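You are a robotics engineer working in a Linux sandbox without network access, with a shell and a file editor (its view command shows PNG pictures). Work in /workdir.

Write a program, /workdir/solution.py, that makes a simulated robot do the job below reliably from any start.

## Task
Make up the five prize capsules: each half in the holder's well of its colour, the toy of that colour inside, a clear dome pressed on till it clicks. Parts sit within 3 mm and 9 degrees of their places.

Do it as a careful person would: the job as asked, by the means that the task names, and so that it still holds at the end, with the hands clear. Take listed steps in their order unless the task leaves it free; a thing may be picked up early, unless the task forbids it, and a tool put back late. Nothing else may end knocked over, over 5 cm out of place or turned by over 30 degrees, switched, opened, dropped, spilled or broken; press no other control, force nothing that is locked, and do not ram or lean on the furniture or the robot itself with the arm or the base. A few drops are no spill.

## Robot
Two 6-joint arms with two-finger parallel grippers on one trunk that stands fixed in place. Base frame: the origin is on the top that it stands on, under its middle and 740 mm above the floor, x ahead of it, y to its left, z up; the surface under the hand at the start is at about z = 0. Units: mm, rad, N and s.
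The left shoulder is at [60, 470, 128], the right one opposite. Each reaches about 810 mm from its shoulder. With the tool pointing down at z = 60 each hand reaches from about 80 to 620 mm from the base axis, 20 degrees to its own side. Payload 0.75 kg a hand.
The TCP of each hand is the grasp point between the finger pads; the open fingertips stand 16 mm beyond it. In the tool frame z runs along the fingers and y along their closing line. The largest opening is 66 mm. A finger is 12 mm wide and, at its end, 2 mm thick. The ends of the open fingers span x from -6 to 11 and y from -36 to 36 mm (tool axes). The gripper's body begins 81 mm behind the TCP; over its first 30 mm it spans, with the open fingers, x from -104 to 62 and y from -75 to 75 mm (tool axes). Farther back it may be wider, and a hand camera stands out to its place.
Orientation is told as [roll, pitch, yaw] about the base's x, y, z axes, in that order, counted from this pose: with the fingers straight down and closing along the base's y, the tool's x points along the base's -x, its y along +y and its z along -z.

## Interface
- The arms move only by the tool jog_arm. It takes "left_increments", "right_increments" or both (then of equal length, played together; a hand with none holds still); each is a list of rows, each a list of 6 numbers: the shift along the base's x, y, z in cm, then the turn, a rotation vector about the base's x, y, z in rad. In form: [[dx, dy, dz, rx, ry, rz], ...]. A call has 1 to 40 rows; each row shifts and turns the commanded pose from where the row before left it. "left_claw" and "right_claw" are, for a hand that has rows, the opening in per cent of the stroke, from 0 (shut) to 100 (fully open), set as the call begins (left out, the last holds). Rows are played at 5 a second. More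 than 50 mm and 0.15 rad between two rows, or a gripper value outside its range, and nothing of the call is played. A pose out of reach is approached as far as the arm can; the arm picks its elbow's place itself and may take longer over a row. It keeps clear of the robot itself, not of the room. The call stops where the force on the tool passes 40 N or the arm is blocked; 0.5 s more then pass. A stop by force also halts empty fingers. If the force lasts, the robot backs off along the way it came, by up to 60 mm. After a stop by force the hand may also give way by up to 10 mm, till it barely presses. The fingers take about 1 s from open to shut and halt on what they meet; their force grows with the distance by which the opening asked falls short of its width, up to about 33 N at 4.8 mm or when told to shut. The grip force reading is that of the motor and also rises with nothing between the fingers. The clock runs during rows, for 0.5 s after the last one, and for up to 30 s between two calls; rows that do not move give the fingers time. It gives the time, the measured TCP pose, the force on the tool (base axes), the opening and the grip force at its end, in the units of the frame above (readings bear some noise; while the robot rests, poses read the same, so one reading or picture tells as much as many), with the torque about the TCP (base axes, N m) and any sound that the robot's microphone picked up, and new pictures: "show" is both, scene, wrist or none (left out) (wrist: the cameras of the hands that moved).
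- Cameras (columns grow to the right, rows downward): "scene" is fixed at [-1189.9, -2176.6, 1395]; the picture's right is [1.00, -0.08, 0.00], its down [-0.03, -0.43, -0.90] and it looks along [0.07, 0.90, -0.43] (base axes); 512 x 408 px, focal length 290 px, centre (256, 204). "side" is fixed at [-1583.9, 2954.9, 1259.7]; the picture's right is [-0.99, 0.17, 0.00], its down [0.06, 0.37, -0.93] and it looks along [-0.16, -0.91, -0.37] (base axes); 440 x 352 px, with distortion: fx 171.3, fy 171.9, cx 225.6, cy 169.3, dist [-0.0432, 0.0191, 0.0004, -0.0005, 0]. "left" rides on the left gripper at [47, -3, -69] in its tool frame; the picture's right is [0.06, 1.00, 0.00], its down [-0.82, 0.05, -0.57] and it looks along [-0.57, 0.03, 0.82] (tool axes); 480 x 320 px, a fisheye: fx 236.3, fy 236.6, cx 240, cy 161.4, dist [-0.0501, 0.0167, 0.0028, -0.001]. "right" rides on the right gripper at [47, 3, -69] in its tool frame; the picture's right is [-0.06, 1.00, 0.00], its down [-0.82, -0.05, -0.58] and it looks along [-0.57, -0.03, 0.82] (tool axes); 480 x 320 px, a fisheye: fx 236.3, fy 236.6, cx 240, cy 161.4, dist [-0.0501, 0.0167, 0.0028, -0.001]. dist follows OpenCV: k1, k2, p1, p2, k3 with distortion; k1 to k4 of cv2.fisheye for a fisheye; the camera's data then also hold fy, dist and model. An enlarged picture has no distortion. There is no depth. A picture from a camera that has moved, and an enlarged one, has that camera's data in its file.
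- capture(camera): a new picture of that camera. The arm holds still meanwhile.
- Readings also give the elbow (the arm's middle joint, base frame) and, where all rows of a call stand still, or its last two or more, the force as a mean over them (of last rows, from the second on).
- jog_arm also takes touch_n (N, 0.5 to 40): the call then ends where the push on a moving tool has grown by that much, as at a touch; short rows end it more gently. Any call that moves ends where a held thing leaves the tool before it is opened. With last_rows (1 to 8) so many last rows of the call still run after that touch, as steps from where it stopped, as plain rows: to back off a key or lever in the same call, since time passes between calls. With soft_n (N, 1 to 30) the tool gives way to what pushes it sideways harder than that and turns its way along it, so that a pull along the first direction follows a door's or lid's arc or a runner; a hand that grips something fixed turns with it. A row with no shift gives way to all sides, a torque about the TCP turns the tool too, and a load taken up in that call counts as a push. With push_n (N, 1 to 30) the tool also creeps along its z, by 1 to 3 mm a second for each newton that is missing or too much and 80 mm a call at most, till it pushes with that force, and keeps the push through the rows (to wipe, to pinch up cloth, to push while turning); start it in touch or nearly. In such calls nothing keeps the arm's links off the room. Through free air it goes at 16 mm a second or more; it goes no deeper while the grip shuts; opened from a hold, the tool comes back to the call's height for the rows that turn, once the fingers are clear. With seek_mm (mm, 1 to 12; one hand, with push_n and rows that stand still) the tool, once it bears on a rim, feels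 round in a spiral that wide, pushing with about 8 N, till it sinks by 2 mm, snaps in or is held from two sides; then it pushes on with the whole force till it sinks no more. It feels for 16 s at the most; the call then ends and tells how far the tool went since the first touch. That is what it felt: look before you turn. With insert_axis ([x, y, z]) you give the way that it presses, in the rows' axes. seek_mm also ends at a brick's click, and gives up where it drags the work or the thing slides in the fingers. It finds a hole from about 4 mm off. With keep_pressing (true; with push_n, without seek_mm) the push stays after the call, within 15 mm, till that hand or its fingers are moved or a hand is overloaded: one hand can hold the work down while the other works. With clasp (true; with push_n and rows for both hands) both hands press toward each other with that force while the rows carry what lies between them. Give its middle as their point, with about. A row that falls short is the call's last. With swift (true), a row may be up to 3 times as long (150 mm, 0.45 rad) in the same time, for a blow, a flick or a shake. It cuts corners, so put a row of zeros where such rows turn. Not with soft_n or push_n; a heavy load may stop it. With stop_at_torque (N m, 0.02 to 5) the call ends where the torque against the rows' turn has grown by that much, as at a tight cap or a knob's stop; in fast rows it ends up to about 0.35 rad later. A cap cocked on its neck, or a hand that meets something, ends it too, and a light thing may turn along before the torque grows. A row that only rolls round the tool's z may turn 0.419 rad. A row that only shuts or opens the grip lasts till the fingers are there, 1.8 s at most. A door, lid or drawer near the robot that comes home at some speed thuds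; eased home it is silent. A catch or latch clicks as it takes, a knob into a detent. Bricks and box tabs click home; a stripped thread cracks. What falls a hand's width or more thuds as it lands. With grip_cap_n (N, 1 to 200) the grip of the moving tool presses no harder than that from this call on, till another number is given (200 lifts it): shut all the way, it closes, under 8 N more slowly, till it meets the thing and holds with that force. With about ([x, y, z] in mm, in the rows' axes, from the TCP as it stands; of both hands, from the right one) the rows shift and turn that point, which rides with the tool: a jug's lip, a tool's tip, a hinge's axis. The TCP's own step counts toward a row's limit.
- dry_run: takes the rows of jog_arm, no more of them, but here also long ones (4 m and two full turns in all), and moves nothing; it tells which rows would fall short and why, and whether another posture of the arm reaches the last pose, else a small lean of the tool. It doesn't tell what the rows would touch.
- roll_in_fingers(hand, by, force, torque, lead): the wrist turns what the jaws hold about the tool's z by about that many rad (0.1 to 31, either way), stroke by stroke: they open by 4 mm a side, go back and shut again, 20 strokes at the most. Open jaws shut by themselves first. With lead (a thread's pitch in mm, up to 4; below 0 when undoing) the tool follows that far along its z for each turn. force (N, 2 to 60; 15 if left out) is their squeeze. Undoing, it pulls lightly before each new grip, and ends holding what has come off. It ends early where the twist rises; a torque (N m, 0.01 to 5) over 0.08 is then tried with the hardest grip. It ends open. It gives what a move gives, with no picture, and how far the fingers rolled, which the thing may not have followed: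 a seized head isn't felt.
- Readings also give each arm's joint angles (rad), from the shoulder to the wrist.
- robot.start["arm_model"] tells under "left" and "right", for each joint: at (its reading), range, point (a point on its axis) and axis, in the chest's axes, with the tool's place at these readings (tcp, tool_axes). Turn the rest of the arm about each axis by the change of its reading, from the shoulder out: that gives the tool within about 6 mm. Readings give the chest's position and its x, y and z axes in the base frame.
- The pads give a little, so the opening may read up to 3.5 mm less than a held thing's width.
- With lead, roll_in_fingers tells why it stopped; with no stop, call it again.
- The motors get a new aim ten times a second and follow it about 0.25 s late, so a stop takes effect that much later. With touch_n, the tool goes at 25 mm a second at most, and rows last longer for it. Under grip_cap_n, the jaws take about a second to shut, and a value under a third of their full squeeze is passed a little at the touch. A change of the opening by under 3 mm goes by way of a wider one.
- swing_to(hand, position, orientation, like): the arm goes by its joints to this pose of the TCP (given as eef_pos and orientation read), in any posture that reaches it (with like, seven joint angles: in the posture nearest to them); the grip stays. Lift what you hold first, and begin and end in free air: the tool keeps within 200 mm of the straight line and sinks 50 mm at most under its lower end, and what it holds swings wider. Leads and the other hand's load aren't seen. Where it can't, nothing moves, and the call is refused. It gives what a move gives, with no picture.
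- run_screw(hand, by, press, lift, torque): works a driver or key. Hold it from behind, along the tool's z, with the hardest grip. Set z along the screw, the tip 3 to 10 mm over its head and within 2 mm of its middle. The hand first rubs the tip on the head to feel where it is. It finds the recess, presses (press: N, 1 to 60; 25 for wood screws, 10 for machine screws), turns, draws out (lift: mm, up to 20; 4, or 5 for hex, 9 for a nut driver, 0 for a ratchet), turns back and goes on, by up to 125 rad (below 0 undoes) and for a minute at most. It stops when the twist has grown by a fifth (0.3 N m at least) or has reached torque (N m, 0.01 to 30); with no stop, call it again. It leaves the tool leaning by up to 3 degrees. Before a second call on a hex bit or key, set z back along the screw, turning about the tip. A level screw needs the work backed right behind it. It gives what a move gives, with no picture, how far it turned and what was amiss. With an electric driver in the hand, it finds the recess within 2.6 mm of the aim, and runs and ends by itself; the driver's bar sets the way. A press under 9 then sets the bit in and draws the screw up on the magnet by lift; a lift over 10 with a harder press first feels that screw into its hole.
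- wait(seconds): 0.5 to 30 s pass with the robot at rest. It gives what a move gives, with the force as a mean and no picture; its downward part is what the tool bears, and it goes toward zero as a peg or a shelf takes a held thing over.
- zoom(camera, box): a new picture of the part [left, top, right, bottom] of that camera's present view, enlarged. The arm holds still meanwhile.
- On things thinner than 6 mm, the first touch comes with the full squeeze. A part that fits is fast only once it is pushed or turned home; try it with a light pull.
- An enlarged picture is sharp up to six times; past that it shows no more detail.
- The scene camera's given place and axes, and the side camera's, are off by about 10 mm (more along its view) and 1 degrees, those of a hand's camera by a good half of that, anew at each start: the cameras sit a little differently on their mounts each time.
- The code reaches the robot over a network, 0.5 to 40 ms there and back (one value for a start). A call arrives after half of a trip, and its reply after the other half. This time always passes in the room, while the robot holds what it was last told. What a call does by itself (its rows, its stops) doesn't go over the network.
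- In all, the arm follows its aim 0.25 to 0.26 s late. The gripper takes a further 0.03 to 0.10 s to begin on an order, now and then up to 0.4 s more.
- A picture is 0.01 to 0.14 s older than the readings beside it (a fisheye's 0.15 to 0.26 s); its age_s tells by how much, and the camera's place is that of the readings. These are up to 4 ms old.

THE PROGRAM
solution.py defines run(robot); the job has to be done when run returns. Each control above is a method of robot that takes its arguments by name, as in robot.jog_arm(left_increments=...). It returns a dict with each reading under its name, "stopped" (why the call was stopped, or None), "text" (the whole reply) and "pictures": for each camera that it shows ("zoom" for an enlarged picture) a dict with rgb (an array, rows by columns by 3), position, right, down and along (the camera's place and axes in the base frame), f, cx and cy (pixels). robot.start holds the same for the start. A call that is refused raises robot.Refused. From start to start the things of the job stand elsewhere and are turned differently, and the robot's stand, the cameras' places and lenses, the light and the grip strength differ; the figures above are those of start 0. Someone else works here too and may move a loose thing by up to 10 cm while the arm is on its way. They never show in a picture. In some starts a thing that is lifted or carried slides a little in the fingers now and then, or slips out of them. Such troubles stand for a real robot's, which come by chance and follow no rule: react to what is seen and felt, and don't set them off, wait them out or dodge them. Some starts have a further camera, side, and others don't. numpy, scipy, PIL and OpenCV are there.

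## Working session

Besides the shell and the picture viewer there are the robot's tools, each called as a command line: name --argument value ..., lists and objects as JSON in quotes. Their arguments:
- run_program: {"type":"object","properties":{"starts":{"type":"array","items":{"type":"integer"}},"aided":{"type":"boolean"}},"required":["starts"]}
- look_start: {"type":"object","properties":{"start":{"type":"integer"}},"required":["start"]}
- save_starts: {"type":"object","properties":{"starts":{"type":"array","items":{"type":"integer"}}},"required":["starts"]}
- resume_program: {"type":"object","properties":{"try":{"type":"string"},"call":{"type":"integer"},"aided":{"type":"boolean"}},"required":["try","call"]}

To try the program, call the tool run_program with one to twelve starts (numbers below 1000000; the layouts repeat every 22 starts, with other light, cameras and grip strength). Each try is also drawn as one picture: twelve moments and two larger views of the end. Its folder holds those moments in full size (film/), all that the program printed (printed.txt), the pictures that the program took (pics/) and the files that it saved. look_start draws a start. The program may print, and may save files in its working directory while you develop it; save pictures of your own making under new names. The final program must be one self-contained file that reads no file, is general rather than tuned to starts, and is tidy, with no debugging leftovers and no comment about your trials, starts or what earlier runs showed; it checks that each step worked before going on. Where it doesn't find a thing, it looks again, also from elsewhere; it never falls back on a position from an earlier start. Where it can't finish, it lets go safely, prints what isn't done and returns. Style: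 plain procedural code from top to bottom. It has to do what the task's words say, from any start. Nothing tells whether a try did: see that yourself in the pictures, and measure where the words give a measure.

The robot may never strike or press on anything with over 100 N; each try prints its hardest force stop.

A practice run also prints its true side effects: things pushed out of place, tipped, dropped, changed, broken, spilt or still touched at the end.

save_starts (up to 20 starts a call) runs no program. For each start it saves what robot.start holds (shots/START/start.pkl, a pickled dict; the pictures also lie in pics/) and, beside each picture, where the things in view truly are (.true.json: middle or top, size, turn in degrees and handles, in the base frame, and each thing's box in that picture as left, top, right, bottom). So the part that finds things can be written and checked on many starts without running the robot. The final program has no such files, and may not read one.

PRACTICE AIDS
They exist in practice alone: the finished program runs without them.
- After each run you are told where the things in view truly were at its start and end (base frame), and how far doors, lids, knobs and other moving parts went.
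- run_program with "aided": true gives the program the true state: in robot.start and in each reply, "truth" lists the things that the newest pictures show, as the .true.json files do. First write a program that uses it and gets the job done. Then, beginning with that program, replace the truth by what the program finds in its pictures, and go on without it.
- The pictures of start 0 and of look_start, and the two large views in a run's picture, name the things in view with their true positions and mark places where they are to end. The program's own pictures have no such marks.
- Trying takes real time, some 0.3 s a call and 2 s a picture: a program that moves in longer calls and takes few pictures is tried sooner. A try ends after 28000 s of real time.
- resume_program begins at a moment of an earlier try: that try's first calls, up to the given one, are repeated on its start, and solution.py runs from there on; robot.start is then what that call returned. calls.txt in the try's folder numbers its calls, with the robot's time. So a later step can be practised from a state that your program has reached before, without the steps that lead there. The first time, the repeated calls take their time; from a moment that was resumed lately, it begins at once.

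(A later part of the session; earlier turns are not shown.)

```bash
        views.append(view_holder(robot, arm, middle, arm["side"] * (1.0 - 0.5 * (attempt // 2)), 0.0, 190.0))
        park(robot, arm)
    raise Trouble("the holder was not found")


def calibrate_on_holder(robot, arms, order):
    """Let each hand look at the holder in varied postures until it is calibrated. Gives the holder's pose."""
    holder = calibrate(arms)[0]
    for arm in arms:
        for twist, lean, height, aside in ((0, 0, 130, 0), (0.8, 0, 90, 0), (0.5, 0.4, 100, 0), (-0.5, 0.4, 100, 0),
                                           (-0.8, 0, 90, 0), (-0.2, 0.2, 70, 0), (0.3, 0.1, 110, 50),
                                           (-0.3, 0.1, 110, -50), (1.2, 0.1, 140, 0), (-1.2, 0.1, 140, 0)):
            if aside and len(arm["sightings"]) >= 6:
                break
            view = view_holder(robot, arm, carry(holder, UP * HOLDER_SIZE[2]), twist, lean, height, aside)
            expected = inverse(view["camera"]) @ holder
            if add_sighting(view, order) or (len(arm["sightings"]) > 2 and add_sighting(view, order, expected)):
                holder = calibrate(arms)[0]
        park(robot, arm)
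        if len(arm["sightings"]) < 4:
            raise Trouble("the %s hand could not see the holder well enough" % arm["name"])
    return holder


'''
open(p,'w').write(s)
E
cat > src/70_plan.py <<'E'
# ---------------------------------------------------------------- planning

def finger_points(gap, heights):
    """The fingers' outer edges at these heights above their tips."""
    return np.array([[TIP[0] + x, side * (gap / 2 + 2 + 0.38 * height), TIP[2] - height]
                     for height in heights for side in (-1, 1) for x in (-5.2 - 0.16 * height, 5 + 0.4 * height)])


def hand_points(gap):
    """Points on the fingers, the camera, the rail and the bracket opposite the camera."""
    camera = [[x, y, -56] for x in (36, 66) for y in (-16, 0, 16)]
    rail = [[x, y, -81] for x in (-30, 0, 35) for y in (-75, -50, -25, 0, 25, 50, 75)]
    bracket = [[x, y, z] for x, z in ((-65, -81), (-104, -81), (-115, -150)) for y in (-28, 0, 28)]
    return np.vstack([finger_points(gap, (0, 10, 22, 36, 52, 70)), camera, rail, bracket])


def hold_of(kind, lean):
    """How a part that is gripped with this lean sits in the tool frame."""
    return inverse(hand_pose([4 * np.tan(lean), 0, GRIP_HEIGHT[kind] + 5 * np.sin(lean)], 0.0, lean))


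def holding(place, yaw, hold):
    """The tool pose at which a part with this hold stands upright at a place."""
    return frame(turn(UP * yaw), place) @ inverse(hold)


def open_gap(kind):
    return 46.0 if kind == "toy" else OPEN_GAP


def best_yaw(world, arm, place, hold, gap, outline=None):
    """The cost and the yaw of the best way to stand the hand at a place; an outline is gripped where it is narrow."""
    heading, points = bearing(arm, place), hand_points(gap)
    twists = np.linspace(-1.6, 1.6, 17) if outline is None else np.linspace(-2.4, 2.4, 81)
    costs = np.abs(twists)
    if outline is not None:
        widths = np.ptp(outline[:, :2] @ [-np.sin(heading + twists), np.cos(heading + twists)], axis=0)
        costs = 0.5 * costs + np.minimum(1.5 * (widths - widths.min()), 12)
    best = (np.inf, heading)
    for cost, twist in sorted(zip(costs, twists)):
        pose = holding(place, heading + twist, hold)
        if cost < best[0] and spare_reach(arm, shifted(pose, UP * (45 if place[2] > 5 else 20))) > 0:
            cost += (max(0.0, 14 - clearance(world, carry(pose, points), place)) / 4) ** 2
            best = min(best, (cost, heading + twist))
    return best


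def plan_grip(world, part, seat, arms):
    """The best hand, hold and yaw to take a part with, and whether that hand can also set it in its seat."""
    kind, options, relay_cost = part["kind"], [], 8.0
    leans, lean_cost = np.arange(0, 0.6, 0.07), {"half": 40.0, "toy": 300.0, "dome": 70.0}[kind]
    seating = {(arm["name"], lean): best_yaw(world, arm, seat, hold_of(kind, lean), open_gap(kind) - 10)[0]
               + lean_cost * lean ** 2 for arm in world["arms"] for lean in leans}
    relayed = relay_cost + min(seating.values())
    for arm in arms:
        for lean in leans:
            hold, onward = hold_of(kind, lean), seating[arm["name"], lean]
            cost, yaw = best_yaw(world, arm, part["place"], hold, open_gap(kind), part.get("outline"))
            options.append({"arm": arm, "hold": hold, "yaw": yaw, "direct": onward <= relayed,
                            "cost": cost + 8 * lean + min(onward, relayed)})
    return min(options, key=lambda option: option["cost"])


def free_spot(world, arm, held):
    """A free place on the table, and a yaw there, where this hand can leave a part for either hand."""
    options = []
    for x in range(90, 500, 25):
        for y in range(-400, 401, 25):
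            place = np.array([x, y, 0.0])
            far = max(np.linalg.norm((place - each["shoulder"])[:2]) for each in world["arms"])
            room = clearance(world, place[None] + UP * 10)
            options.append((max(0, far - 520) / 15 + max(0, 70 - room) / 3
                            + np.linalg.norm((place - tool_pose(arm)[:3, 3])[:2]) / 300, x, y))
    places = [(cost, np.array([x, y, 0.0])) for cost, x, y in sorted(options)[:25]]
    tried = [(cost, place, *best_yaw(world, arm, place, held["hold"], OPEN_GAP)) for cost, place in places]
    _, place, _, yaw = min(tried, key=lambda option: option[0] + option[2])
    return place, yaw


def moving_points(arm):
    """Points of the hand and round the foot of what it holds."""
    points = hand_points(arm["gap"])
    if arm["held"]:
        points = np.vstack([points, carry(arm["held"]["hold"], circle(8) * PART_SIZE[arm["held"]["kind"]][0])])
    return points


def drawn_back(world, arm, pose):
    """The pose, drawn toward the shoulder until it is within reach and clear of tall things."""
    pose, inward = within_reach(arm, pose), unit((arm["shoulder"] - pose[:3, 3]) * [1, 1, 0])
    for back in range(0, 120, 10):
        if clearance(world, carry(shifted(pose, inward * back), moving_points(arm))) > 8:
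            return shifted(pose, inward * back)
    return pose


def travel(robot, world, arm, goal, rest=1, **options):
    """Go to a pose by the lowest path that is clear, with the other hand out of the way."""
    for other in world["arms"]:
        if other is not arm and not other["parked"]:
            park(robot, other)
    start, points = tool_pose(arm), moving_points(arm)

    def raised(pose, height):
        rise = height - carry(pose, points)[:, 2].min()
        return within_reach(arm, shifted(pose, UP * rise)) if rise > 3 else pose

    paths = []
    for height in (14, 46, 58, 78, 100, 130, 170):
        a, b = raised(start, height), raised(goal, height)
        count = 2 + int(np.linalg.norm((b - a)[:3, 3]) / 15 + np.linalg.norm(turn_vector(b[:3, :3] @ a[:3, :3].T)) * 8)
        room = min(clearance(world, carry(between(a, b, share), points)) for share in np.linspace(0, 1, count))
        paths.append((room, a, b))
        if room > 9:
            break
    _, a, b = max(paths, key=lambda path: path[0])
    stops = [a] * (a is not start) + [b] + [goal] * (b is not goal)
    for stop in stops:
        for _ in range(3):
            reply = move(robot, arm, stop, stride=22.0 if arm["held"] else 40.0,
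                         rest=rest if stop is goal else 0, **options)
            if not reply["stopped"]:
                break
        else:
            raise Trouble("the way was blocked")


E
cat > src/80_job.py <<'E'
# ---------------------------------------------------------------- finding and gripping

def known_part(world, kind, well):
    """The loose part that this well needs next, or None. Domes and open capsules are paired from left to right."""
    if kind != "dome":
        return next((part for part in world["parts"]
                     if part["kind"] == kind and part["colour"] == world["order"][well]), None)
    bare = [other for other in range(5) if "dome" not in world["wells"][other]]
    bare.sort(key=lambda other: carry(world["holder"], well_in_holder(other))[1])
    domes = sorted((part for part in world["parts"] if part["kind"] == kind), key=lambda part: -part["score"])
    domes = sorted(domes[:len(bare)], key=lambda part: part["place"][1])
    return domes[bare.index(well) * len(domes) // len(bare)] if domes else None


def nearest_arm(world, place):
    return min(world["arms"], key=lambda arm: np.linalg.norm((arm["shoulder"] - place)[:2]))


def look_round(robot, world, place, twist=0.0, height=170.0):
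    """A wide view from above a place, entered in the list of parts."""
    arm = nearest_arm(world, place)
    pose = hand_pose(place * [1, 1, 0] + UP * height, bearing(arm, place) + twist)
    travel(robot, world, arm, drawn_back(world, arm, pose), rest=3, gap=OPEN_GAP)
    view = take_view(robot, arm)
    note_parts(world, view)
    return view


def search(robot, world, kind, well):
    """The part that a well needs next; if it is not known, look all over the table for it."""
    spots = [(x, y) for y in range(375, -376, -150) for x in ((130, 300, 470) if y % 300 == 75 else (470, 300, 130))]
    for x, y in [(None, None)] + spots:
        if x is not None:
            look_round(robot, world, np.array([x, y, 0.0]))
        part = known_part(world, kind, well)
        if part:
            return part
    raise Trouble("it was not found")


def measure_part(robot, arm, part, play):
    """Find a part on the table within play of its noted place, and note where it is. Tells whether it is there."""
    kind, place = part["kind"], part["place"]
    view = view_of(robot, arm, place + UP * 13, PART_SIZE[kind][0] + 12 + play)
    if kind == "toy":
        outline = toy_outline(view, part["colour"], place)
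        if outline is None:
            return False
        part.update(outline=outline, place=middle_of(outline, 0.0), doubt=100.0)
        return True
    pose, score = fit_round(view, SHAPES[kind], frame(np.eye(3), place), [0, 0, 0, play, play, 1.6])
    if score < LEAST_SCORE[kind] or (kind == "half" and colour_share(
            view, part["colour"], carry(pose, circle(24) * 21 + UP * 30)) < 0.5):
        return False
    part.update(place=pose[:3, 3] * [1, 1, 0], doubt=100.0, score=0.2)
    return True


def backed_off(pose, distance):
    return shifted(pose, -pose[:3, 2] * distance)


def grip_part(robot, world, part, seat):
    """Measure a loose part from close by and take it. Gives the arm and whether it can seat the part itself."""
    kind = part["kind"]
    plan = plan_grip(world, part, seat, world["arms"])
    arm = plan["arm"]
    if plan["cost"] == np.inf:
        forget(world, part)
        raise Trouble("it is out of reach")
    look = backed_off(holding(part["place"], plan["yaw"], plan["hold"]), 70 - GRIP_HEIGHT[kind])
    if kind == "toy":
        look = shifted(look, (part["place"] - (look @ arm["mount"])[:3, 3]) * [1, 1, 0])
    travel(robot, world, arm, drawn_back(world, arm, look), rest=3, gap=OPEN_GAP)
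    expected = part["place"]
    note_parts(world, take_view(robot, arm))
    if np.linalg.norm(part["place"] - expected) > 25:
        raise Trouble("it has been moved")
    if not measure_part(robot, arm, part, 12.0):
        forget(world, part)
        look_round(robot, world, expected)
        raise Trouble("it is not where it was seen")

    plan = plan_grip(world, part, seat, [arm])
    if plan["cost"] == np.inf:
        raise Trouble("it is out of this hand's reach")
    if kind == "toy":
        part["place"] = middle_of(part["outline"], plan["yaw"])
    place = part["place"]
    grip = holding(place, plan["yaw"], plan["hold"])
    travel(robot, world, arm, backed_off(grip, 42 - GRIP_HEIGHT[kind]), gap=open_gap(kind))
    move(robot, arm, backed_off(grip, 38 - GRIP_HEIGHT[kind]), stride=6.0)
    move(robot, arm, grip, stride=7.0)
    settle(robot, arm, grip, 1.0, 3)
    jog(robot, arm, [[0.0] * 6])
    if not measure_part(robot, arm, part, 5.0) or np.linalg.norm(part["place"] - place) > (6 if kind == "toy" else 3):
        move(robot, arm, backed_off(grip, 50), stride=12.0)
        raise Trouble("it is not between the fingers")

    bias = middle_of(part["outline"], plan["yaw"]) - place if kind == "toy" else np.zeros(3)
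    set_gap(robot, arm, 0.0, grip_cap_n=GRIP_FORCE)
    if not (9 < arm["gap"] < 34 if kind == "toy" else 43 < arm["gap"] < 52):
        set_gap(robot, arm, open_gap(kind))
        move(robot, arm, backed_off(grip, 50), stride=12.0)
        raise Trouble("the fingers missed it")
    hold = inverse(tool_pose(arm)) @ frame(turn(UP * plan["yaw"]), part["place"] - bias)
    hold[1, 3] = 0.0
    arm["held"] = {"kind": kind, "colour": part["colour"], "hold": hold, "gap": arm["gap"],
                   "bias": bias @ turn(UP * plan["yaw"])}
    forget(world, part)
    move(robot, arm, shifted(tool_pose(arm), UP * 16), stride=6.0, rest=0)
    return arm, plan["direct"] and not (kind == "toy" and arm["gap"] > 24)


def measure_held(robot, arm):
    """See how the part sits in the fingers now."""
    held, tool = arm["held"], tool_pose(arm)
    guess, kind = tool @ held["hold"], held["kind"]
    view = view_of(robot, arm, carry(guess, UP * 13), PART_SIZE[kind][0] + 20)
    if kind == "toy":
        outline = toy_outline(view, held["colour"], guess[:3, 3])
        if outline is not None:
            seen = carry(inverse(guess), middle_of(outline, np.arctan2(guess[1, 0], guess[0, 0]))) - held["bias"]
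            held["hold"] = held["hold"] @ frame(np.eye(3), [np.clip(seen[0], -10, 10), 0, 0])
        return outline is not None
    pose, score = fit_round(view, SHAPES[kind], guess, [0, 1.6, 0, 1.6, 0.8, 1.6], tool[:3, :3])
    far_pose, far_score = fit_round(view, SHAPES[kind], guess, [1.6, 13, 0, 10, 0.8, 10], tool[:3, :3])
    if far_score > score + 0.06:
        pose, score = far_pose, far_score
    if score >= LEAST_SCORE[kind]:
        held["hold"] = inverse(tool) @ pose
    return score >= LEAST_SCORE[kind]


def let_go(robot, arm, gap, rise):
    """Open the fingers and draw them straight up."""
    arm["held"] = None
    set_gap(robot, arm, gap)
    move(robot, arm, within_reach(arm, shifted(tool_pose(arm), UP * 22)), stride=6.0, rest=0)
    move(robot, arm, within_reach(arm, shifted(tool_pose(arm), UP * (rise - 22))), stride=15.0, rest=3)


def put_down(robot, world, arm):
    """Stand the held part on a free place of the table."""
    held = arm["held"]
    place, yaw = free_spot(world, arm, held)
    travel(robot, world, arm, holding(place + UP * 16, yaw, held["hold"]), rest=3)
    measure_held(robot, arm)
    move(robot, arm, holding(place + UP * 8, yaw, held["hold"]), stride=5.0)
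    settle(robot, arm, holding(place + UP * 0.5, yaw, held["hold"]), 1.0, 2)
    let_go(robot, arm, open_gap(held["kind"]), 50.0)
    world["parts"].append({"kind": held["kind"], "colour": held["colour"], "place": place, "doubt": 300.0, "score": 0.2})


# ---------------------------------------------------------------- seating

def seat_of(world, kind, well):
    return carry(world["holder"], well_in_holder(well, SEAT[kind]))


def see_holder(robot, world, arm):
    """The holder's pose as this hand sees it from here, or None."""
    view, to_holder = take_view(robot, arm), inverse(world["holder"])
    posts = [(*well_in_holder(well)[:2], 26.5, HOLDER_SIZE[2], capsule_top(world, well) + 1)
             for well in range(5) if world["wells"][well]]
    if arm["held"]:
        x, y, z = (to_holder @ view["tool"] @ arm["held"]["hold"])[:3, 3]
        radius, height = PART_SIZE[arm["held"]["kind"]]
        posts.append((x, y, radius + 3, z - 2, z + height + 2))
    guess = inverse(view["camera"]) @ world["holder"]
    pose, count, _ = fit_holder(view, world["order"], guess, posts, (8, 4, 2), 400.0)
    return view["camera"] @ pose if count >= 60 else None


def find_holder_again(robot, world, arm):
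    """Look for the holder from higher up, and note where it stands now."""
    middle = carry(world["holder"], UP * 170)
    across = np.arctan2(world["holder"][1, 1], world["holder"][0, 1])
    across += np.pi * (abs(wrap(across - bearing(arm, middle))) > np.pi / 2)
    for back, twist in ((0, 0.0), (-70, 0.0), (70, 0.0), (0, 0.7), (0, -0.7)):
        pose = hand_pose(middle + turn(UP * across) @ [40 + back, 0, 0], across + twist)
        travel(robot, world, arm, drawn_back(world, arm, pose), rest=3)
        view = take_view(robot, arm)
        guess = guess_holder(view, world["order"], 8.0)
        pose, count, _ = (None, 0, None) if guess is None else fit_holder(
            view, world["order"], guess, (), (12, 7, 4, 2))
        if count >= 70:
            pose = view["camera"] @ pose
            world["holder"] = flat_frame(*pose[:2, 3], np.arctan2(pose[1, 0], pose[0, 0]))
            return
    raise Trouble("the holder was not found again")


def line_up(robot, world, arm, well):
    """Bring the held part beside its well and measure both. Gives the seat and the yaw to set it in with."""
    held = arm["held"]
    for attempt in range(4):
        seat = seat_of(world, held["kind"], well)
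        cost, yaw = best_yaw(world, arm, seat, held["hold"], held["gap"] + 8)
        if cost == np.inf:
            raise Trouble("its well is out of this hand's reach")
        height = max(capsule_top(world, other) for other in range(5)) + 12 + 8 * attempt
        aside = turn(UP * yaw) @ [0, 65, 0] * (-1) ** attempt
        aside *= 1 if (turn(UP * yaw)[:, 1] @ (arm["shoulder"] - seat)) > 0 else -1
        pose = holding(seat * [1, 1, 0] + aside + UP * height, yaw, held["hold"])
        travel(robot, world, arm, drawn_back(world, arm, pose), rest=3)
        seen, holder = measure_held(robot, arm), see_holder(robot, world, arm)
        if holder is None and attempt % 2:
            find_holder_again(robot, world, arm)
        elif seen and holder is not None:
            seat = carry(holder, well_in_holder(well, SEAT[held["kind"]]))
            move(robot, arm, within_reach(arm, holding(seat * [1, 1, 0] + UP * height, yaw, held["hold"])), 20.0, 0)
            return seat, yaw
    raise Trouble("it could not be lined up with its well")


def lower_to(robot, arm, place, yaw):
    """Lower the held part to just this place, correcting its course on the way."""
    goal = holding(place, yaw, arm["held"]["hold"])
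    for above in (9.0, 4.0):
        move(robot, arm, shifted(goal, UP * above), stride=8.0)
    settle(robot, arm, goal, 0.7)


def held_height(arm):
    return (tool_pose(arm) @ arm["held"]["hold"])[2, 3]


def press_down(robot, arm, place, yaw, force):
    """Move the held part toward a place below it until it meets this much resistance."""
    move(robot, arm, holding(place, yaw, arm["held"]["hold"]), stride=2.0, touch_n=force)


def seat_half(robot, arm, seat, yaw):
    lower_to(robot, arm, seat + UP * 18, yaw)
    press_down(robot, arm, seat, yaw, 7.0)
    if held_height(arm) > seat[2] + 7:
        return False
    let_go(robot, arm, 57.0, 60.0)
    return True


def seat_toy(robot, arm, seat, yaw):
    """Let the toy go as deep in the half as the opening fingers fit."""
    held = arm["held"]
    gap = held["gap"] + 4.5
    fingers = carry(inverse(held["hold"]), finger_points(gap, np.arange(0, 30, 0.5)))
    fits = fingers[np.linalg.norm(fingers[:, :2], axis=1) > MOUTH_RADIUS - 1, 2].min()
    mouth = seat + UP * (MOUTH_HEIGHT - SEAT["toy"])
    place = mouth - UP * min(fits - 0.5, MOUTH_HEIGHT - SEAT["toy"])
    lower_to(robot, arm, mouth + UP * 2, yaw)
    press_down(robot, arm, place, yaw, 7.0)
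    if held_height(arm) > max(place[2] + 4, mouth[2] - 6):
        return False
    settle(robot, arm, holding(place, yaw, held["hold"]), 1.0, 2)
    let_go(robot, arm, gap, 50.0)
    return True


def seat_dome(robot, arm, seat, yaw):
    """Press the dome onto the half's neck until it clicks."""
    lower_to(robot, arm, seat + UP * 8, yaw)
    arm["heard"] = ""
    for force in (8.0, 13.0):
        press_down(robot, arm, seat - UP * 2.5 * force, yaw, force)
        if clicked(arm):
            settle(robot, arm, holding(seat, yaw, arm["held"]["hold"]), 1.0, 1)
            let_go(robot, arm, 57.0, 55.0)
            return True
        if held_height(arm) > seat[2] + 5:
            break
    return False


def clicked(arm):
    return "snap" in arm["heard"] or "click" in arm["heard"]


def is_seated(robot, arm, kind, seat):
    """Whether a picture from above shows the part in its seat."""
    view = view_of(robot, arm, seat + UP * 18, 42.0)
    if kind == "toy":
        inside = project(view, (seat + UP * 10 + circle(24)[:, None] * np.linspace(0, 11, 12)[:, None]))
        return np.nanmean(sample(edge_maps(view).max(0), inside)) > 0.0
    return fit_round(view, SHAPES[kind], frame(np.eye(3), seat), [1.6, 1.6, 0, 2, 2, 1.6])[1] >= LEAST_SCORE[kind]


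def fit_part(robot, world, kind, well):
    """One attempt to fetch the part that a well needs next and to seat it. Tells whether it is in place."""
    part = search(robot, world, kind, well)
    arm, direct = grip_part(robot, world, part, seat_of(world, kind, well))
    for _ in range(3 if direct else 0):
        seat, yaw = line_up(robot, world, arm, well)
        if {"half": seat_half, "toy": seat_toy, "dome": seat_dome}[kind](robot, arm, seat, yaw):
            return is_seated(robot, arm, kind, seat)
        move(robot, arm, within_reach(arm, shifted(tool_pose(arm), UP * 25)), stride=6.0)
    put_down(robot, world, arm)
    return False


# ---------------------------------------------------------------- the job

def set_up(robot, arms):
    """Calibrate both hands and map the table."""
    views = []
    for arm in arms:
        park(robot, arm)
    for arm in arms:
        own = survey(robot, arm)
        park(robot, arm)
        know_camera(arm, own)
        views += own
    order = find_order(robot, arms, views)
    world = {"arms": arms, "order": order, "holder": calibrate_on_holder(robot, arms, order),
             "parts": [], "wells": [[] for _ in order], "fixed": [(0.0, 0.0, 50.0, 150.0)]}
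    for arm in arms:
        world["fixed"] += [(*arm["shoulder"][:2], 105.0, 22.0), (*arm["shoulder"][:2], 65.0, 150.0)]
    for view in views:
        note_parts(world, place_view(view))
    world["tall"] = map_tall_things(world, views)
    return world


def run(robot):
    arms = [make_arm(robot.start, hand) for hand in HANDS]
    world = set_up(robot, arms)
    for kind in STEPS:
        for well in range(5):
            for attempt in range(6):
                if len(world["wells"][well]) != STEPS.index(kind):
                    break
                try:
                    if fit_part(robot, world, kind, well):
                        world["wells"][well].append(kind)
                except Trouble as trouble:
                    print(world["order"][well], kind, trouble)
                    for arm in arms:
                        if arm["held"]:
                            put_down(robot, world, arm)
                    if "not found" in str(trouble):
                        break
    for arm in arms:
        park(robot, arm)
    print(world["wells"])
E
python3 - <<'E'
p='src/10_head.py'; s=open(p).read()
s=s.replace('''
# The hand, in the tool frame.''','''LEAST_SCORE = {"half": 0.45, "dome": 0.28}

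# The hand, in the tool frame.''')
open(p,'w').write(s)
E
cat > src/90_rec.py <<'E'


# ================= development recorder =================
import pickle as _pickle, time as _time, sys as _sys, traceback as _tb
class _Rec:
    def __init__(s, robot):
        s._r = robot; s.start = robot.start; s.Refused = robot.Refused; s.log = []
        s._add('start', {}, robot.start)
    def _add(s, name, kw, o):
        o2 = dict(o)
        if o.get('pictures'):
            o2['pictures'] = {k: dict(p, rgb=cv2.imencode('.png', p['rgb'], [cv2.IMWRITE_PNG_COMPRESSION, 1])[1]) for k, p in o['pictures'].items()}
        s.log.append((name, kw, o2))
        if o.get('stopped') or o.get('heard'): dbg('   !', str(o.get('stopped'))[:130], '| heard', o.get('heard'))
    def __getattr__(s, name):
        def call(**kw):
            o = getattr(s._r, name)(**kw); s._add(name, kw, o); return o
        return call
_DBG = []
_REC = [None]
_SNAP = []
def _fmt(x):
    if isinstance(x, np.ndarray):
        if x.shape == (4, 4): return 'P' + _fmt(x[:3, 3]) + 'tilt%.1f' % np.degrees(np.arccos(min(1, abs(x[2, 2]))))
        return np.array2string(x, precision=1, suppress_small=True, max_line_width=200, separator=',').replace(' ', '') if x.size < 13 else 'arr%s' % (x.shape,)
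    if isinstance(x, (float, np.floating)): return '%.2f' % x
    if isinstance(x, dict):
        if 'shoulder' in x: return x['name']
        if 'wells' in x or 'rgb' in x or 'profile' in x: return ''
        return '{' + ' '.join('%s=%s' % (k, _fmt(v)) for k, v in x.items() if k != 'outline') + '}'
    if isinstance(x, (list, tuple)): return '(' + ' '.join(_fmt(v) for v in x) + ')'
    if hasattr(x, 'start'): return ''
    return str(x)
def _n(): return len(_REC[0].log) - 1 if _REC[0] else 0
def dbg(*a): _DBG.append('[%d] %s' % (_n(), ' '.join(_fmt(x) for x in a)))
def _trace(name, before=None, after=None):
    f = globals()[name]
    def g(*a, **k):
        if before: dbg(name, *before(*a, **k))
        try: r = f(*a, **k)
        except Trouble as e:
            if before: dbg(name, 'TROUBLE', e)
            raise
        if after: dbg(name, '->', *after(r, *a, **k))
        return r
    globals()[name] = g
def _truth(place, name=''):
    for _, _, o in _REC[0].log[::-1]:
        if o.get('truth'): return [(t['name'][-4:], np.array(t['centre']), t['yaw'], t['tilt']) for t in o['truth'] if np.hypot(*(np.array(t['centre']) - place)[:2]) < 25 and 'holder' not in t['name']]
    return ''
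def _set(r, *a):
    _SNAP.append([{k: arm[k] for k in ('offsets', 'mount', 'white', 'tips')} for arm in r['arms']])
    return [r['holder'], [np.degrees(arm['offsets']) for arm in r['arms']], [arm['mount'][:3, 3] for arm in r['arms']], [arm['white'] for arm in r['arms']], [len(arm['sightings']) for arm in r['arms']], calibrate(r['arms'])[1] if 0 else '',
            '\n', [(p['kind'], p['colour'] or p['score'], p['place'][:2].round()) for p in r['parts']]]
_trace('set_up', after=_set)
_trace('fit_part', lambda r, w, k, well: ['=========', k, w['order'][well]], lambda r, *a: [r])
_trace('plan_grip', after=lambda r, w, p, *a: [p['place'], r['arm'], 'lean %.2f' % np.arccos(min(1, abs(r['hold'][2, 2]))), 'twist %.2f' % wrap(r['yaw'] - bearing(r['arm'], p['place'])), r['direct'], r['cost']])
_trace('fit_round', after=lambda r, v, s, g, *a: [r[1], r[0], 'd', (r[0] - g)[:3, 3]])
_trace('measure_part', after=lambda r, ro, arm, p, play: [r, p['place'], _truth(p['place'])])
_trace('grip_part', after=lambda r, *a: [r[0], r[1], r[0]['held']])
_trace('measure_held', after=lambda r, ro, arm: [r, arm['held']['hold']])
_trace('see_holder', after=lambda r, ro, w, arm: [r if r is None else (r - w['holder'])[:3, 3]])
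_trace('lower_to', after=lambda r, ro, arm, place, yaw: [(tool_pose(arm) @ arm['held']['hold'])[:3, 3] - place])
_trace('press_down', after=lambda r, ro, arm, place, yaw, f: [f, tool_pose(arm) @ arm['held']['hold'], place])
_trace('is_seated', after=lambda r, ro, arm, kind, seat: [r, seat, _truth(seat)])
_trace('put_down', lambda *a: [])
_trace('look_round', lambda r, w, p, *a: [p])
_trace('find_holder_again', lambda *a: [])
_run = run
def run(robot):
    r = _REC[0] = _Rec(robot); t0 = _time.time(); c0 = _time.process_time()
    try:
        _run(r)
    except Exception:
        dbg(_tb.format_exc()); raise
    finally:
        dbg('real', _time.time() - t0, 'cpu', _time.process_time() - c0)
        if not hasattr(robot, 'L'):
            _pickle.dump(r.log, open('log.pkl', 'wb')); _pickle.dump(_SNAP, open('cal.pkl', 'wb')); open('dbg.txt', 'w').write('\n'.join(_DBG) + '\n')
E
sed -i "s/if not hasattr(robot, 'L'):/if type(robot).__name__ != 'Fake':/" src/90_rec.py
cat > build.sh <<'E'
cd /workdir/dev
if [ "$1" = final ]; then cat src/[1-8]*.py > ../solution.py; else cat src/[1-8]*.py src/90_rec.py > ../solution.py; fi
python3 -m py_compile ../solution.py && echo built
E
mv src/x1.py x1.py; sh build.sh
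cat > t9.py <<'E'
exec(open('lib.py').read())
import pickle,time
arms,holder,order,V=pickle.load(open('s22.pkl','rb'))
for a in arms: a.update(held=None,heard='',parked=True)
views=[place_view(v) for v in V['left'][:8]+V['right'][:8]]
world = {"arms": arms, "order": order, "holder": holder,"parts": [], "wells": [[] for _ in order], "fixed": [(0.0, 0.0, 50.0, 150.0)]}
for arm in arms: world["fixed"] += [(*arm["shoulder"][:2], 105.0, 22.0), (*arm["shoulder"][:2], 65.0, 150.0)]
t=time.time()
for v in views: note_parts(world,v)
print(time.time()-t)
world['tall']=map_tall_things(world,views)
for p in world['parts']: dbg(p['kind'],p['colour'] or p['score'],p['place'],p['doubt'])
for kind in STEPS:
    for well in range(5):
        p=known_part(world,kind,well); t=time.time(); r=plan_grip(world,p,seat_of(world,kind,well),arms)
        dbg(kind,order[well],p['place'],r['arm']['name'],np.arccos(min(1,abs(r['hold'][2,2]))),wrap(r['yaw']-bearing(r['arm'],p['place'])),r['direct'],r['cost'],time.time()-t)
t=time.time();print(free_spot(world,arms[0],{'hold':hold_of('toy',.2)}),time.time()-t)
f=lambda a:cv2.cvtColor(np.ascontiguousarray(np.clip(128+a[::-1,::-1]*3,0,255).astype(np.uint8)),cv2.COLOR_GRAY2BGR)
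mont([f(d) for s,d in world['tall']],'../v/a.png',2,1)
E
python3 t9.py
```

```text
built
3.1320302486419678
half pink [226.22 296.57   0.  ] 447.34
half blue [303.73 422.97   0.  ] 411.56
half green [498.49  61.94   0.  ] 500.02
toy green [410.84  39.97   0.  ] 422.11
dome 0.04 [168. 393.   0.] 3298.27
dome 0.12 [444. 459.   0.] 388.03
toy blue [533.83 146.4    0.  ] 531.55
toy red [479.19 254.14   0.  ] 388.61
dome 0.11 [480. 315.   0.] 393.53
half yellow [447.71 -44.72   0.  ] 459.89
half red [ 417.61 -276.45    0.  ] 460.64
dome 0.12 [ 534. -108.    0.] 555.58
toy pink [ 283.78 -209.41    0.  ] 516.17
toy yellow [ 263.44 -160.74    0.  ] 436.84
dome 0.04 [  93. -591.    0.] 6390.94
dome 0.05 [ 165. -399.    0.] 1819.88
dome 0.12 [ 324. -291.    0.] 566.84
dome 0.12 [ 498. -189.    0.] 489.35
half red [ 417.61 -276.45    0.  ] right 0.00 0.00 False 8.00 0.03
half yellow [447.71 -44.72   0.  ] left 0.35 0.00 True 7.70 0.03
half green [498.49  61.94   0.  ] left 0.14 0.00 True 1.90 0.03
half blue [303.73 422.97   0.  ] left 0.00 0.00 True 0.00 0.03
half pink [226.22 296.57   0.  ] left 0.21 0.00 True 3.44 0.03
toy red [479.19 254.14   0.  ] left 0.00 -0.60 True 0.60 0.05
toy yellow [ 263.44 -160.74    0.  ] right 0.00 0.40 False 8.40 0.05
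toy green [410.84  39.97   0.  ] left 0.00 0.40 True 0.40 0.07
toy blue [533.83 146.4    0.  ] left 0.00 -0.20 True 0.20 0.03
toy pink [ 283.78 -209.41    0.  ] right 0.00 0.40 True 0.40 0.04
dome red [444. 459.   0.] left 0.00 0.00 True 0.00 0.03
dome yellow [480. 315.   0.] left 0.00 -0.40 True 0.40 0.04
dome green [ 534. -108.    0.] right 0.14 0.00 True 2.49 0.03
dome blue [ 498. -189.    0.] right 0.00 0.00 True 0.00 0.03
dome pink [ 324. -291.    0.] right 0.00 0.00 True 0.00 0.03
(array([190.,  25.,   0.]), np.float64(-1.2860961862528149)) 0.2443230152130127
```

```bash
cd /workdir/dev && cat build.sh && wc -l src/* && cat src/10_head.py src/20_geom.py src/30_view.py
```

```text
cd /workdir/dev
if [ "$1" = final ]; then cat src/[1-8]*.py > ../solution.py; else cat src/[1-8]*.py src/90_rec.py > ../solution.py; fi
python3 -m py_compile ../solution.py && echo built
   54 src/10_head.py
  199 src/20_geom.py
  117 src/30_view.py
  270 src/40_holder.py
  106 src/50_parts.py
  141 src/60_map.py
  127 src/70_plan.py
  344 src/80_job.py
   79 src/90_rec.py
 1437 total
"""Make up five prize capsules: halves into their wells, toys inside, domes pressed on.

The arms' readings are several degrees off, so each arm first calibrates itself on the
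holder with its hand camera. Every part is then found, measured from close by, gripped,
measured again in the fingers and set in its place. Units are mm, rad and N.
"""
import cv2
import numpy as np
from scipy.optimize import least_squares

HANDS = ("left", "right")
UP = np.array([0.0, 0.0, 1.0])

# Colours, once the table is made grey: lowest hue, highest hue, least saturation.
COLOURS = {"red": (-9, 12, 0.5), "yellow": (34, 62, 0.55), "green": (88, 132, 0.38),
           "blue": (212, 232, 0.44), "pink": (-38, -10, 0.33)}

# The holder, in its own frame: x along the row of wells, origin on the table.
HOLDER_SIZE = np.array([340.0, 90.0, 27.0])
WELL_PITCH = 66.0
RING_RADIUS = 30.45

# The parts: radius and height, the height of their foot in a finished capsule, and of the fingertips on them.
STEPS = ("half", "toy", "dome")
PART_SIZE = {"half": (24.7, 32.0), "toy": (16.0, 23.0), "dome": (24.7, 26.0)}
SEAT = {"half": 12.0, "toy": 14.5, "dome": 38.0}
GRIP_HEIGHT = {"half": 17.5, "toy": 5.5, "dome": 3.0}
MOUTH_RADIUS, MOUTH_HEIGHT = 19.3, 44.0

# The round parts: (radius, height) along their outline, and of further circles that show as edges.
SHAPES = {"half": {"profile": [(21.0, 0), (22.8, 4), (24.2, 8), (24.7, 12), (24.7, 26), (21.8, 31), (20.9, 32)],
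                   "lines": [(MOUTH_RADIUS, 32)]},
          "dome": {"profile": [(24.6, 0), (24.6, 12), (24.0, 15.5), (22.6, 19), (19.6, 23), (14.5, 26)],
                   "lines": [(24.6, 0), (24.6, 2)]}}
LEAST_SCORE = {"half": 0.45, "dome": 0.28}

# The hand, in the tool frame.
FINGERS_DOWN = np.diag([-1.0, 1.0, -1.0])
OPEN_GAP = 66.0
GRIP_FORCE = 15.0
TIP = np.array([2.5, 0.0, 16.0])
JOINTS = [0, 1, 3, 4, 5, 6]
SLACK = np.array([3.2, 10.5, 8.0, 0.0, 4.0, 0.0]) * 1e-3   # half of each joint's dead band
WIDE_VIEW = [60, 0, 420, 320]

# The map of the table.
GRID_STEP = 3.0
GRID = np.moveaxis(np.mgrid[-60:840:GRID_STEP, -660:660:GRID_STEP, 0:1], 0, -1)[:, :, 0]


class Trouble(Exception):
    """A step has not worked."""


# ---------------------------------------------------------------- geometry

def turn(vector):
    return cv2.Rodrigues(np.array(vector, float))[0]


def turn_vector(rotation):
    if np.trace(rotation) > 2.9999:
        return (rotation - rotation.T)[[2, 0, 1], [1, 2, 0]] / 2
    return cv2.Rodrigues(np.ascontiguousarray(rotation))[0].ravel()


def frame(rotation, origin):
    pose = np.eye(4)
    pose[:3, :3], pose[:3, 3] = rotation, origin
    return pose


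def frame_of_axes(axes, origin):
    u, _, vt = np.linalg.svd(np.array(axes, float).T)
    return frame(u @ vt, origin)


def nudge(six):
    """The pose of a rotation vector followed by a shift."""
    return frame(turn(six[:3]), six[3:6])


def flat_frame(x, y, yaw):
    return frame(turn(UP * yaw), [x, y, 0.0])


def inverse(pose):
    return frame(pose[:3, :3].T, -pose[:3, :3].T @ pose[:3, 3])


def carry(pose, points):
    return np.asarray(points, float) @ pose[:3, :3].T + pose[:3, 3]


def shifted(pose, shift):
    return frame(pose[:3, :3], pose[:3, 3] + shift)


def between(a, b, share):
    rotation = turn(turn_vector(b[:3, :3] @ a[:3, :3].T) * share) @ a[:3, :3]
    return frame(rotation, a[:3, 3] + (b[:3, 3] - a[:3, 3]) * share)


def unit(vectors):
    return vectors / (np.linalg.norm(vectors, axis=-1, keepdims=True) + 1e-12)


def wrap(angle):
    return (angle + np.pi) % (2 * np.pi) - np.pi


def circle(count):
    angles = np.arange(count) * 2 * np.pi / count
    return np.c_[np.cos(angles), np.sin(angles), np.zeros(count)]


def hand_pose(tip, yaw, lean=0.0):
    """Tool pose with the fingertips at tip. The camera faces along yaw; with lean the fingers do too."""
    rotation = turn(UP * yaw) @ turn([0, -lean, 0]) @ FINGERS_DOWN
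    return frame(rotation, np.asarray(tip, float) - rotation @ TIP)


# ---------------------------------------------------------------- arms

def make_arm(start, hand):
    model = start["arm_model"][hand]
    chest = np.array(start["chest position"])
    points = np.array(model["point"])[JOINTS] + chest
    tool = frame_of_axes(model["tool_axes"], np.array(model["tcp"]) + chest)
    arm = {"name": hand, "at": np.array(model["at"])[JOINTS], "points": points, "tool": tool,
           "axes": unit(np.array(model["axis"])[JOINTS]), "shoulder": points[1],
           "side": np.sign(points[1, 1]), "wrist": np.linalg.norm(points[4] - tool[:3, 3]),
           "stretch": np.linalg.norm(points[2] - points[1]) + np.linalg.norm(points[4] - points[2]),
           "offsets": np.zeros(6), "slack": np.zeros(6), "white": None, "sightings": [],
           "held": None, "heard": "", "parked": False}
    take_readings(arm, start)
    picture = start["pictures"][hand]
    camera = frame_of_axes([picture["right"], picture["down"], picture["along"]], picture["position"])
    arm["given_mount"] = inverse(forward(arm, arm["joints"])[0]) @ camera
    arm["mount"] = arm["given_mount"]
    arm["lens"] = {key: picture[key] for key in ("f", "cx", "cy")}
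    return arm


def forward(arm, joints):
    """Tool pose and Jacobian at these joint angles."""
    pose, points, axes = np.eye(4), [], []
    for axis, point, angle in zip(arm["axes"], arm["points"], joints - arm["at"]):
        points.append(carry(pose, point))
        axes.append(pose[:3, :3] @ axis)
        rotation = turn(axis * angle)
        pose = pose @ frame(rotation, point - rotation @ point)
    pose = pose @ arm["tool"]
    return pose, np.hstack([np.cross(axes, pose[:3, 3] - np.array(points)), axes]).T


def solve_joints(arm, goal, joints):
    joints = np.array(joints, float)
    for _ in range(30):
        pose, jacobian = forward(arm, joints)
        error = np.r_[goal[:3, 3] - pose[:3, 3], turn_vector(goal[:3, :3] @ pose[:3, :3].T)]
        if np.abs(error[:3]).max() < 0.01 and np.abs(error[3:]).max() < 5e-5:
            break
        step = np.linalg.lstsq(jacobian, error, rcond=None)[0]
        joints += step / max(1.0, np.abs(step).max() / 0.3)
    return joints


def take_readings(arm, reply):
    hand = arm["name"]
    roll, pitch, yaw = reply[hand + "_orientation"]
    rotation = turn(UP * yaw) @ turn([0, pitch, 0]) @ turn([roll, 0, 0]) @ FINGERS_DOWN
    rough = np.array(reply[hand + "_joint angles"])[JOINTS]
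    arm["joints"] = solve_joints(arm, frame(rotation, reply[hand + "_eef_pos"]), rough)
    arm["gap"] = reply[hand + "_finger_gap"]


def tool_pose(arm):
    """Where the tool truly is, as far as the calibration knows."""
    return forward(arm, arm["joints"] + arm["offsets"])[0]


def bearing(arm, point):
    return np.arctan2(point[1] - arm["shoulder"][1], point[0] - arm["shoulder"][0])


def spare_reach(arm, pose):
    """How much farther the arm could stretch at this pose, keeping its elbow a little bent."""
    wrist = pose[:3, 3] - pose[:3, 2] * arm["wrist"]
    return arm["stretch"] - 12 - np.linalg.norm(wrist - arm["shoulder"])


def within_reach(arm, pose):
    """The pose, drawn toward the shoulder as far as is needed to reach it."""
    inward = unit((arm["shoulder"] - pose[:3, 3]) * [1, 1, 0])
    while spare_reach(arm, pose) < 0 and np.linalg.norm((arm["shoulder"] - pose[:3, 3])[:2]) > 200:
        pose = shifted(pose, inward * 3)
    return pose


def jog(robot, arm, rows, **options):
    reply = robot.jog_arm(**{arm["name"] + "_increments": rows}, **options)
    take_readings(arm, reply)
    arm["heard"] += str(reply.get("heard", ""))
    arm["parked"] = False
    if arm["held"] and arm["gap"] < 0.6 * arm["held"]["gap"]:
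        arm["held"] = None
        raise Trouble("it slipped out of the fingers")
    return reply


def move(robot, arm, goal, stride=30.0, rest=1, gap=None, **options):
    """Go straight to a true tool pose, taking up the slack of the joints that turn back."""
    start, before = tool_pose(arm), arm["joints"]
    distance = np.linalg.norm(goal[:3, 3] - start[:3, 3])
    angle = np.linalg.norm(turn_vector(goal[:3, :3] @ start[:3, :3].T))
    count = int(min(max(1, np.ceil(distance / stride), np.ceil(angle / 0.11)), 38 - rest))
    path = [before]
    for row in range(1, count + 1):
        joints = solve_joints(arm, between(start, goal, row / count), path[-1] + arm["offsets"])
        path.append(joints - arm["offsets"])
    aims, slack = [forward(arm, before)[0]], arm["slack"]
    for last, joints in zip(path, path[1:]):
        wanted = np.where(np.abs(joints - last) > 7e-4, np.sign(joints - last) * SLACK, slack)
        slack = slack + np.clip(wanted - slack, -0.021, 0.021)
        aims.append(forward(arm, joints + slack - arm["slack"])[0])
    rows = []
    for a, b in zip(aims, aims[1:]):
        row = np.r_[(b[:3, 3] - a[:3, 3]) / 10, turn_vector(b[:3, :3] @ a[:3, :3].T)]
        parts = int(np.ceil(max(np.linalg.norm(row[:3]) / 4.9, np.linalg.norm(row[3:]) / 0.149, 1e-6)))
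        rows += [(row / parts).tolist()] * parts
    if gap is not None:
        options[arm["name"] + "_claw"] = float(np.clip(100 * gap / OPEN_GAP, 0, 100))
    reply = jog(robot, arm, (rows + [[0.0] * 6] * rest)[:40], **options)
    lag = slack + path[-1] - arm["joints"] if distance < 40 else slack * 0.7
    arm["slack"] = np.zeros(6) if reply["stopped"] else np.clip(lag, -SLACK, SLACK)
    return reply


def settle(robot, arm, goal, tolerance=0.8, tries=6):
    """Creep up on a pose until the fingertips are within tolerance. Gives the error left."""
    for attempt in range(tries + 1):
        error = np.linalg.norm((carry(tool_pose(arm), TIP) - carry(goal, TIP)) * [1, 1, 0.5])
        if error < tolerance or attempt == tries:
            return error
        move(robot, arm, goal, stride=6.0)


def set_gap(robot, arm, gap, **options):
    rows = [[0.0] * 6] * int(3 + abs(gap - arm["gap"]) / 14)
    return jog(robot, arm, rows, **{arm["name"] + "_claw": float(np.clip(100 * gap / OPEN_GAP, 0, 100))}, **options)


# ---------------------------------------------------------------- pictures

def take_view(robot, arm, box=WIDE_VIEW):
    picture = robot.zoom(camera=arm["name"], box=[float(side) for side in box])["pictures"]["zoom"]
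    view = {"arm": arm, "joints": arm["joints"], "gap": arm["gap"], "rgb": picture["rgb"],
            "f": picture["f"], "centre": np.array([picture["cx"], picture["cy"]])}
    return place_view(view)


def place_view(view):
    """Set the view's tool and camera poses from the arm's present calibration."""
    arm = view["arm"]
    view["tool"] = forward(arm, view["joints"] + arm["offsets"])[0]
    view["camera"] = view["tool"] @ arm["mount"]
    return view


def view_of(robot, arm, point, radius):
    """An enlarged picture of the ball of this radius about a point."""
    local = carry(inverse(tool_pose(arm) @ arm["mount"]), point)
    off_axis = np.arctan2(np.hypot(*local[:2]), local[2])
    lens = arm["lens"]
    middle = unit(local[:2]) * lens["f"] * off_axis * (1 - 0.045 * off_axis ** 2) + [lens["cx"], lens["cy"]]
    half = np.clip(lens["f"] * np.arctan(radius / np.linalg.norm(local)), 40, 150)
    middle = np.clip(middle, [half, half], [480 - half, 320 - half])
    return take_view(robot, arm, np.r_[middle - half, middle + half])


def pixels(view, local):
    return local[..., :2] / np.maximum(local[..., 2:], 1e-3) * view["f"] + view["centre"]


def project(view, points):
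    return pixels(view, carry(inverse(view["camera"]), points))


def rays(view, spots):
    """Directions, in the base frame, in which these pixels look."""
    flat = (np.asarray(spots, float) - view["centre"]) / view["f"]
    return unit(np.concatenate([flat, np.ones_like(flat[..., :1])], -1)) @ view["camera"][:3, :3].T


def on_plane(view, spots, height):
    origin, directions = view["camera"][:3, 3], rays(view, spots)
    return origin + directions * ((height - origin[2]) / np.minimum(directions[..., 2:], -1e-3))


def sample(image, spots):
    """The image's values at these pixels; nan outside it."""
    spots = np.clip(spots, -10, 5000).astype(np.float32)
    return cv2.remap(image, np.ascontiguousarray(spots[..., 0]), np.ascontiguousarray(spots[..., 1]),
                     cv2.INTER_LINEAR, borderMode=cv2.BORDER_CONSTANT, borderValue=(np.nan,) * 4)


def measure_white(views):
    """The table's colour as this camera sees it: the commonest tint below the hand."""
    found = []
    for view in views:
        rows, columns = np.mgrid[0:480:6, 0:480:6]
        spots = np.dstack([columns, rows])
        under = (rays(view, spots)[..., 2] < -0.8) & (finger_mask(view)[rows, columns] == 0)
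        found.append(view["rgb"][rows[under], columns[under]].astype(np.float32) + 0.5)
    found = np.vstack(found)
    white = np.median(found, 0)
    for _ in range(3):
        tint = found / white
        white = np.median(found[np.ptp(tint, axis=1) < 0.08 * tint.max(1)], 0)
    return white.astype(np.float32)


def balanced(view, blur=0.6):
    """The picture with the table made grey and about as bright as 1; glare comes out white."""
    white = view["arm"]["white"]
    image = np.minimum((view["rgb"].astype(np.float32) + 0.5) / white, 255 / white.max())
    return cv2.GaussianBlur(image, (0, 0), blur)


def colour_masks(image, paler=0.0):
    hsv = cv2.cvtColor(np.nan_to_num(image), cv2.COLOR_RGB2HSV)
    hue = (hsv[..., 0] + 60) % 360 - 60
    return {name: (hue > low) & (hue < high) & (hsv[..., 1] > least - paler) & (hsv[..., 2] > 0.3)
            for name, (low, high, least) in COLOURS.items()}


def finger_mask(view, margin=1.5):
    """Pixels that the hand's own fingers may cover."""
    mask = np.zeros(view["rgb"].shape[:2], np.uint8)
    to_camera = inverse(view["arm"]["mount"])
    for side in (-1, 1):
        corners = [[x, side * (view["gap"] / 2 + y), z]
                   for z, low, high, thick in ((16.4, -3, 8, 2.6), (-35, -11.5, 28, 23), (-70, -20, 20, 45))
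                   for x in (low, high) for y in (0.6, thick)]
        spots = np.clip(pixels(view, carry(to_camera, corners)), -2e4, 2e4)
        cv2.fillConvexPoly(mask, cv2.convexHull(spots.astype(np.int32)), 1)
    return (cv2.distanceTransform(1 - mask, cv2.DIST_L2, 3) <= margin * view["f"] / 90).astype(np.uint8)


def edge_profiles(view, image, local, outward, along, reach):
    """Colour profiles across the edges of a model given in the camera's frame."""
    spots = pixels(view, local)
    tangent = unit(pixels(view, local + along * 0.1) - spots)
    normals = np.c_[-tangent[:, 1], tangent[:, 0]]
    normals *= np.sign(((pixels(view, local + outward * 0.1) - spots) * normals).sum(1))[:, None]
    steps = np.arange(-reach - 2, reach + 2.1, 0.5)
    return spots, normals, steps[4:-4], sample(image, spots[:, None] + steps[:, None] * normals[:, None])


def strongest_edges(steps, rise, allowed, least):
    """Per profile: whether it has a clear allowed rise, and where that lies."""
    rise = np.nan_to_num(rise)
    rows = np.arange(len(rise))
    peak = np.clip((rise * allowed).argmax(1), 1, rise.shape[1] - 2)
    before, top, after = rise[rows, peak - 1], rise[rows, peak], rise[rows, peak + 1]
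    found = allowed[rows, peak] & (top > least) & (top >= before) & (top >= after)
    return found, steps[peak] + 0.25 * (before - after) / np.minimum(before - 2 * top + after, -1e-6)
```

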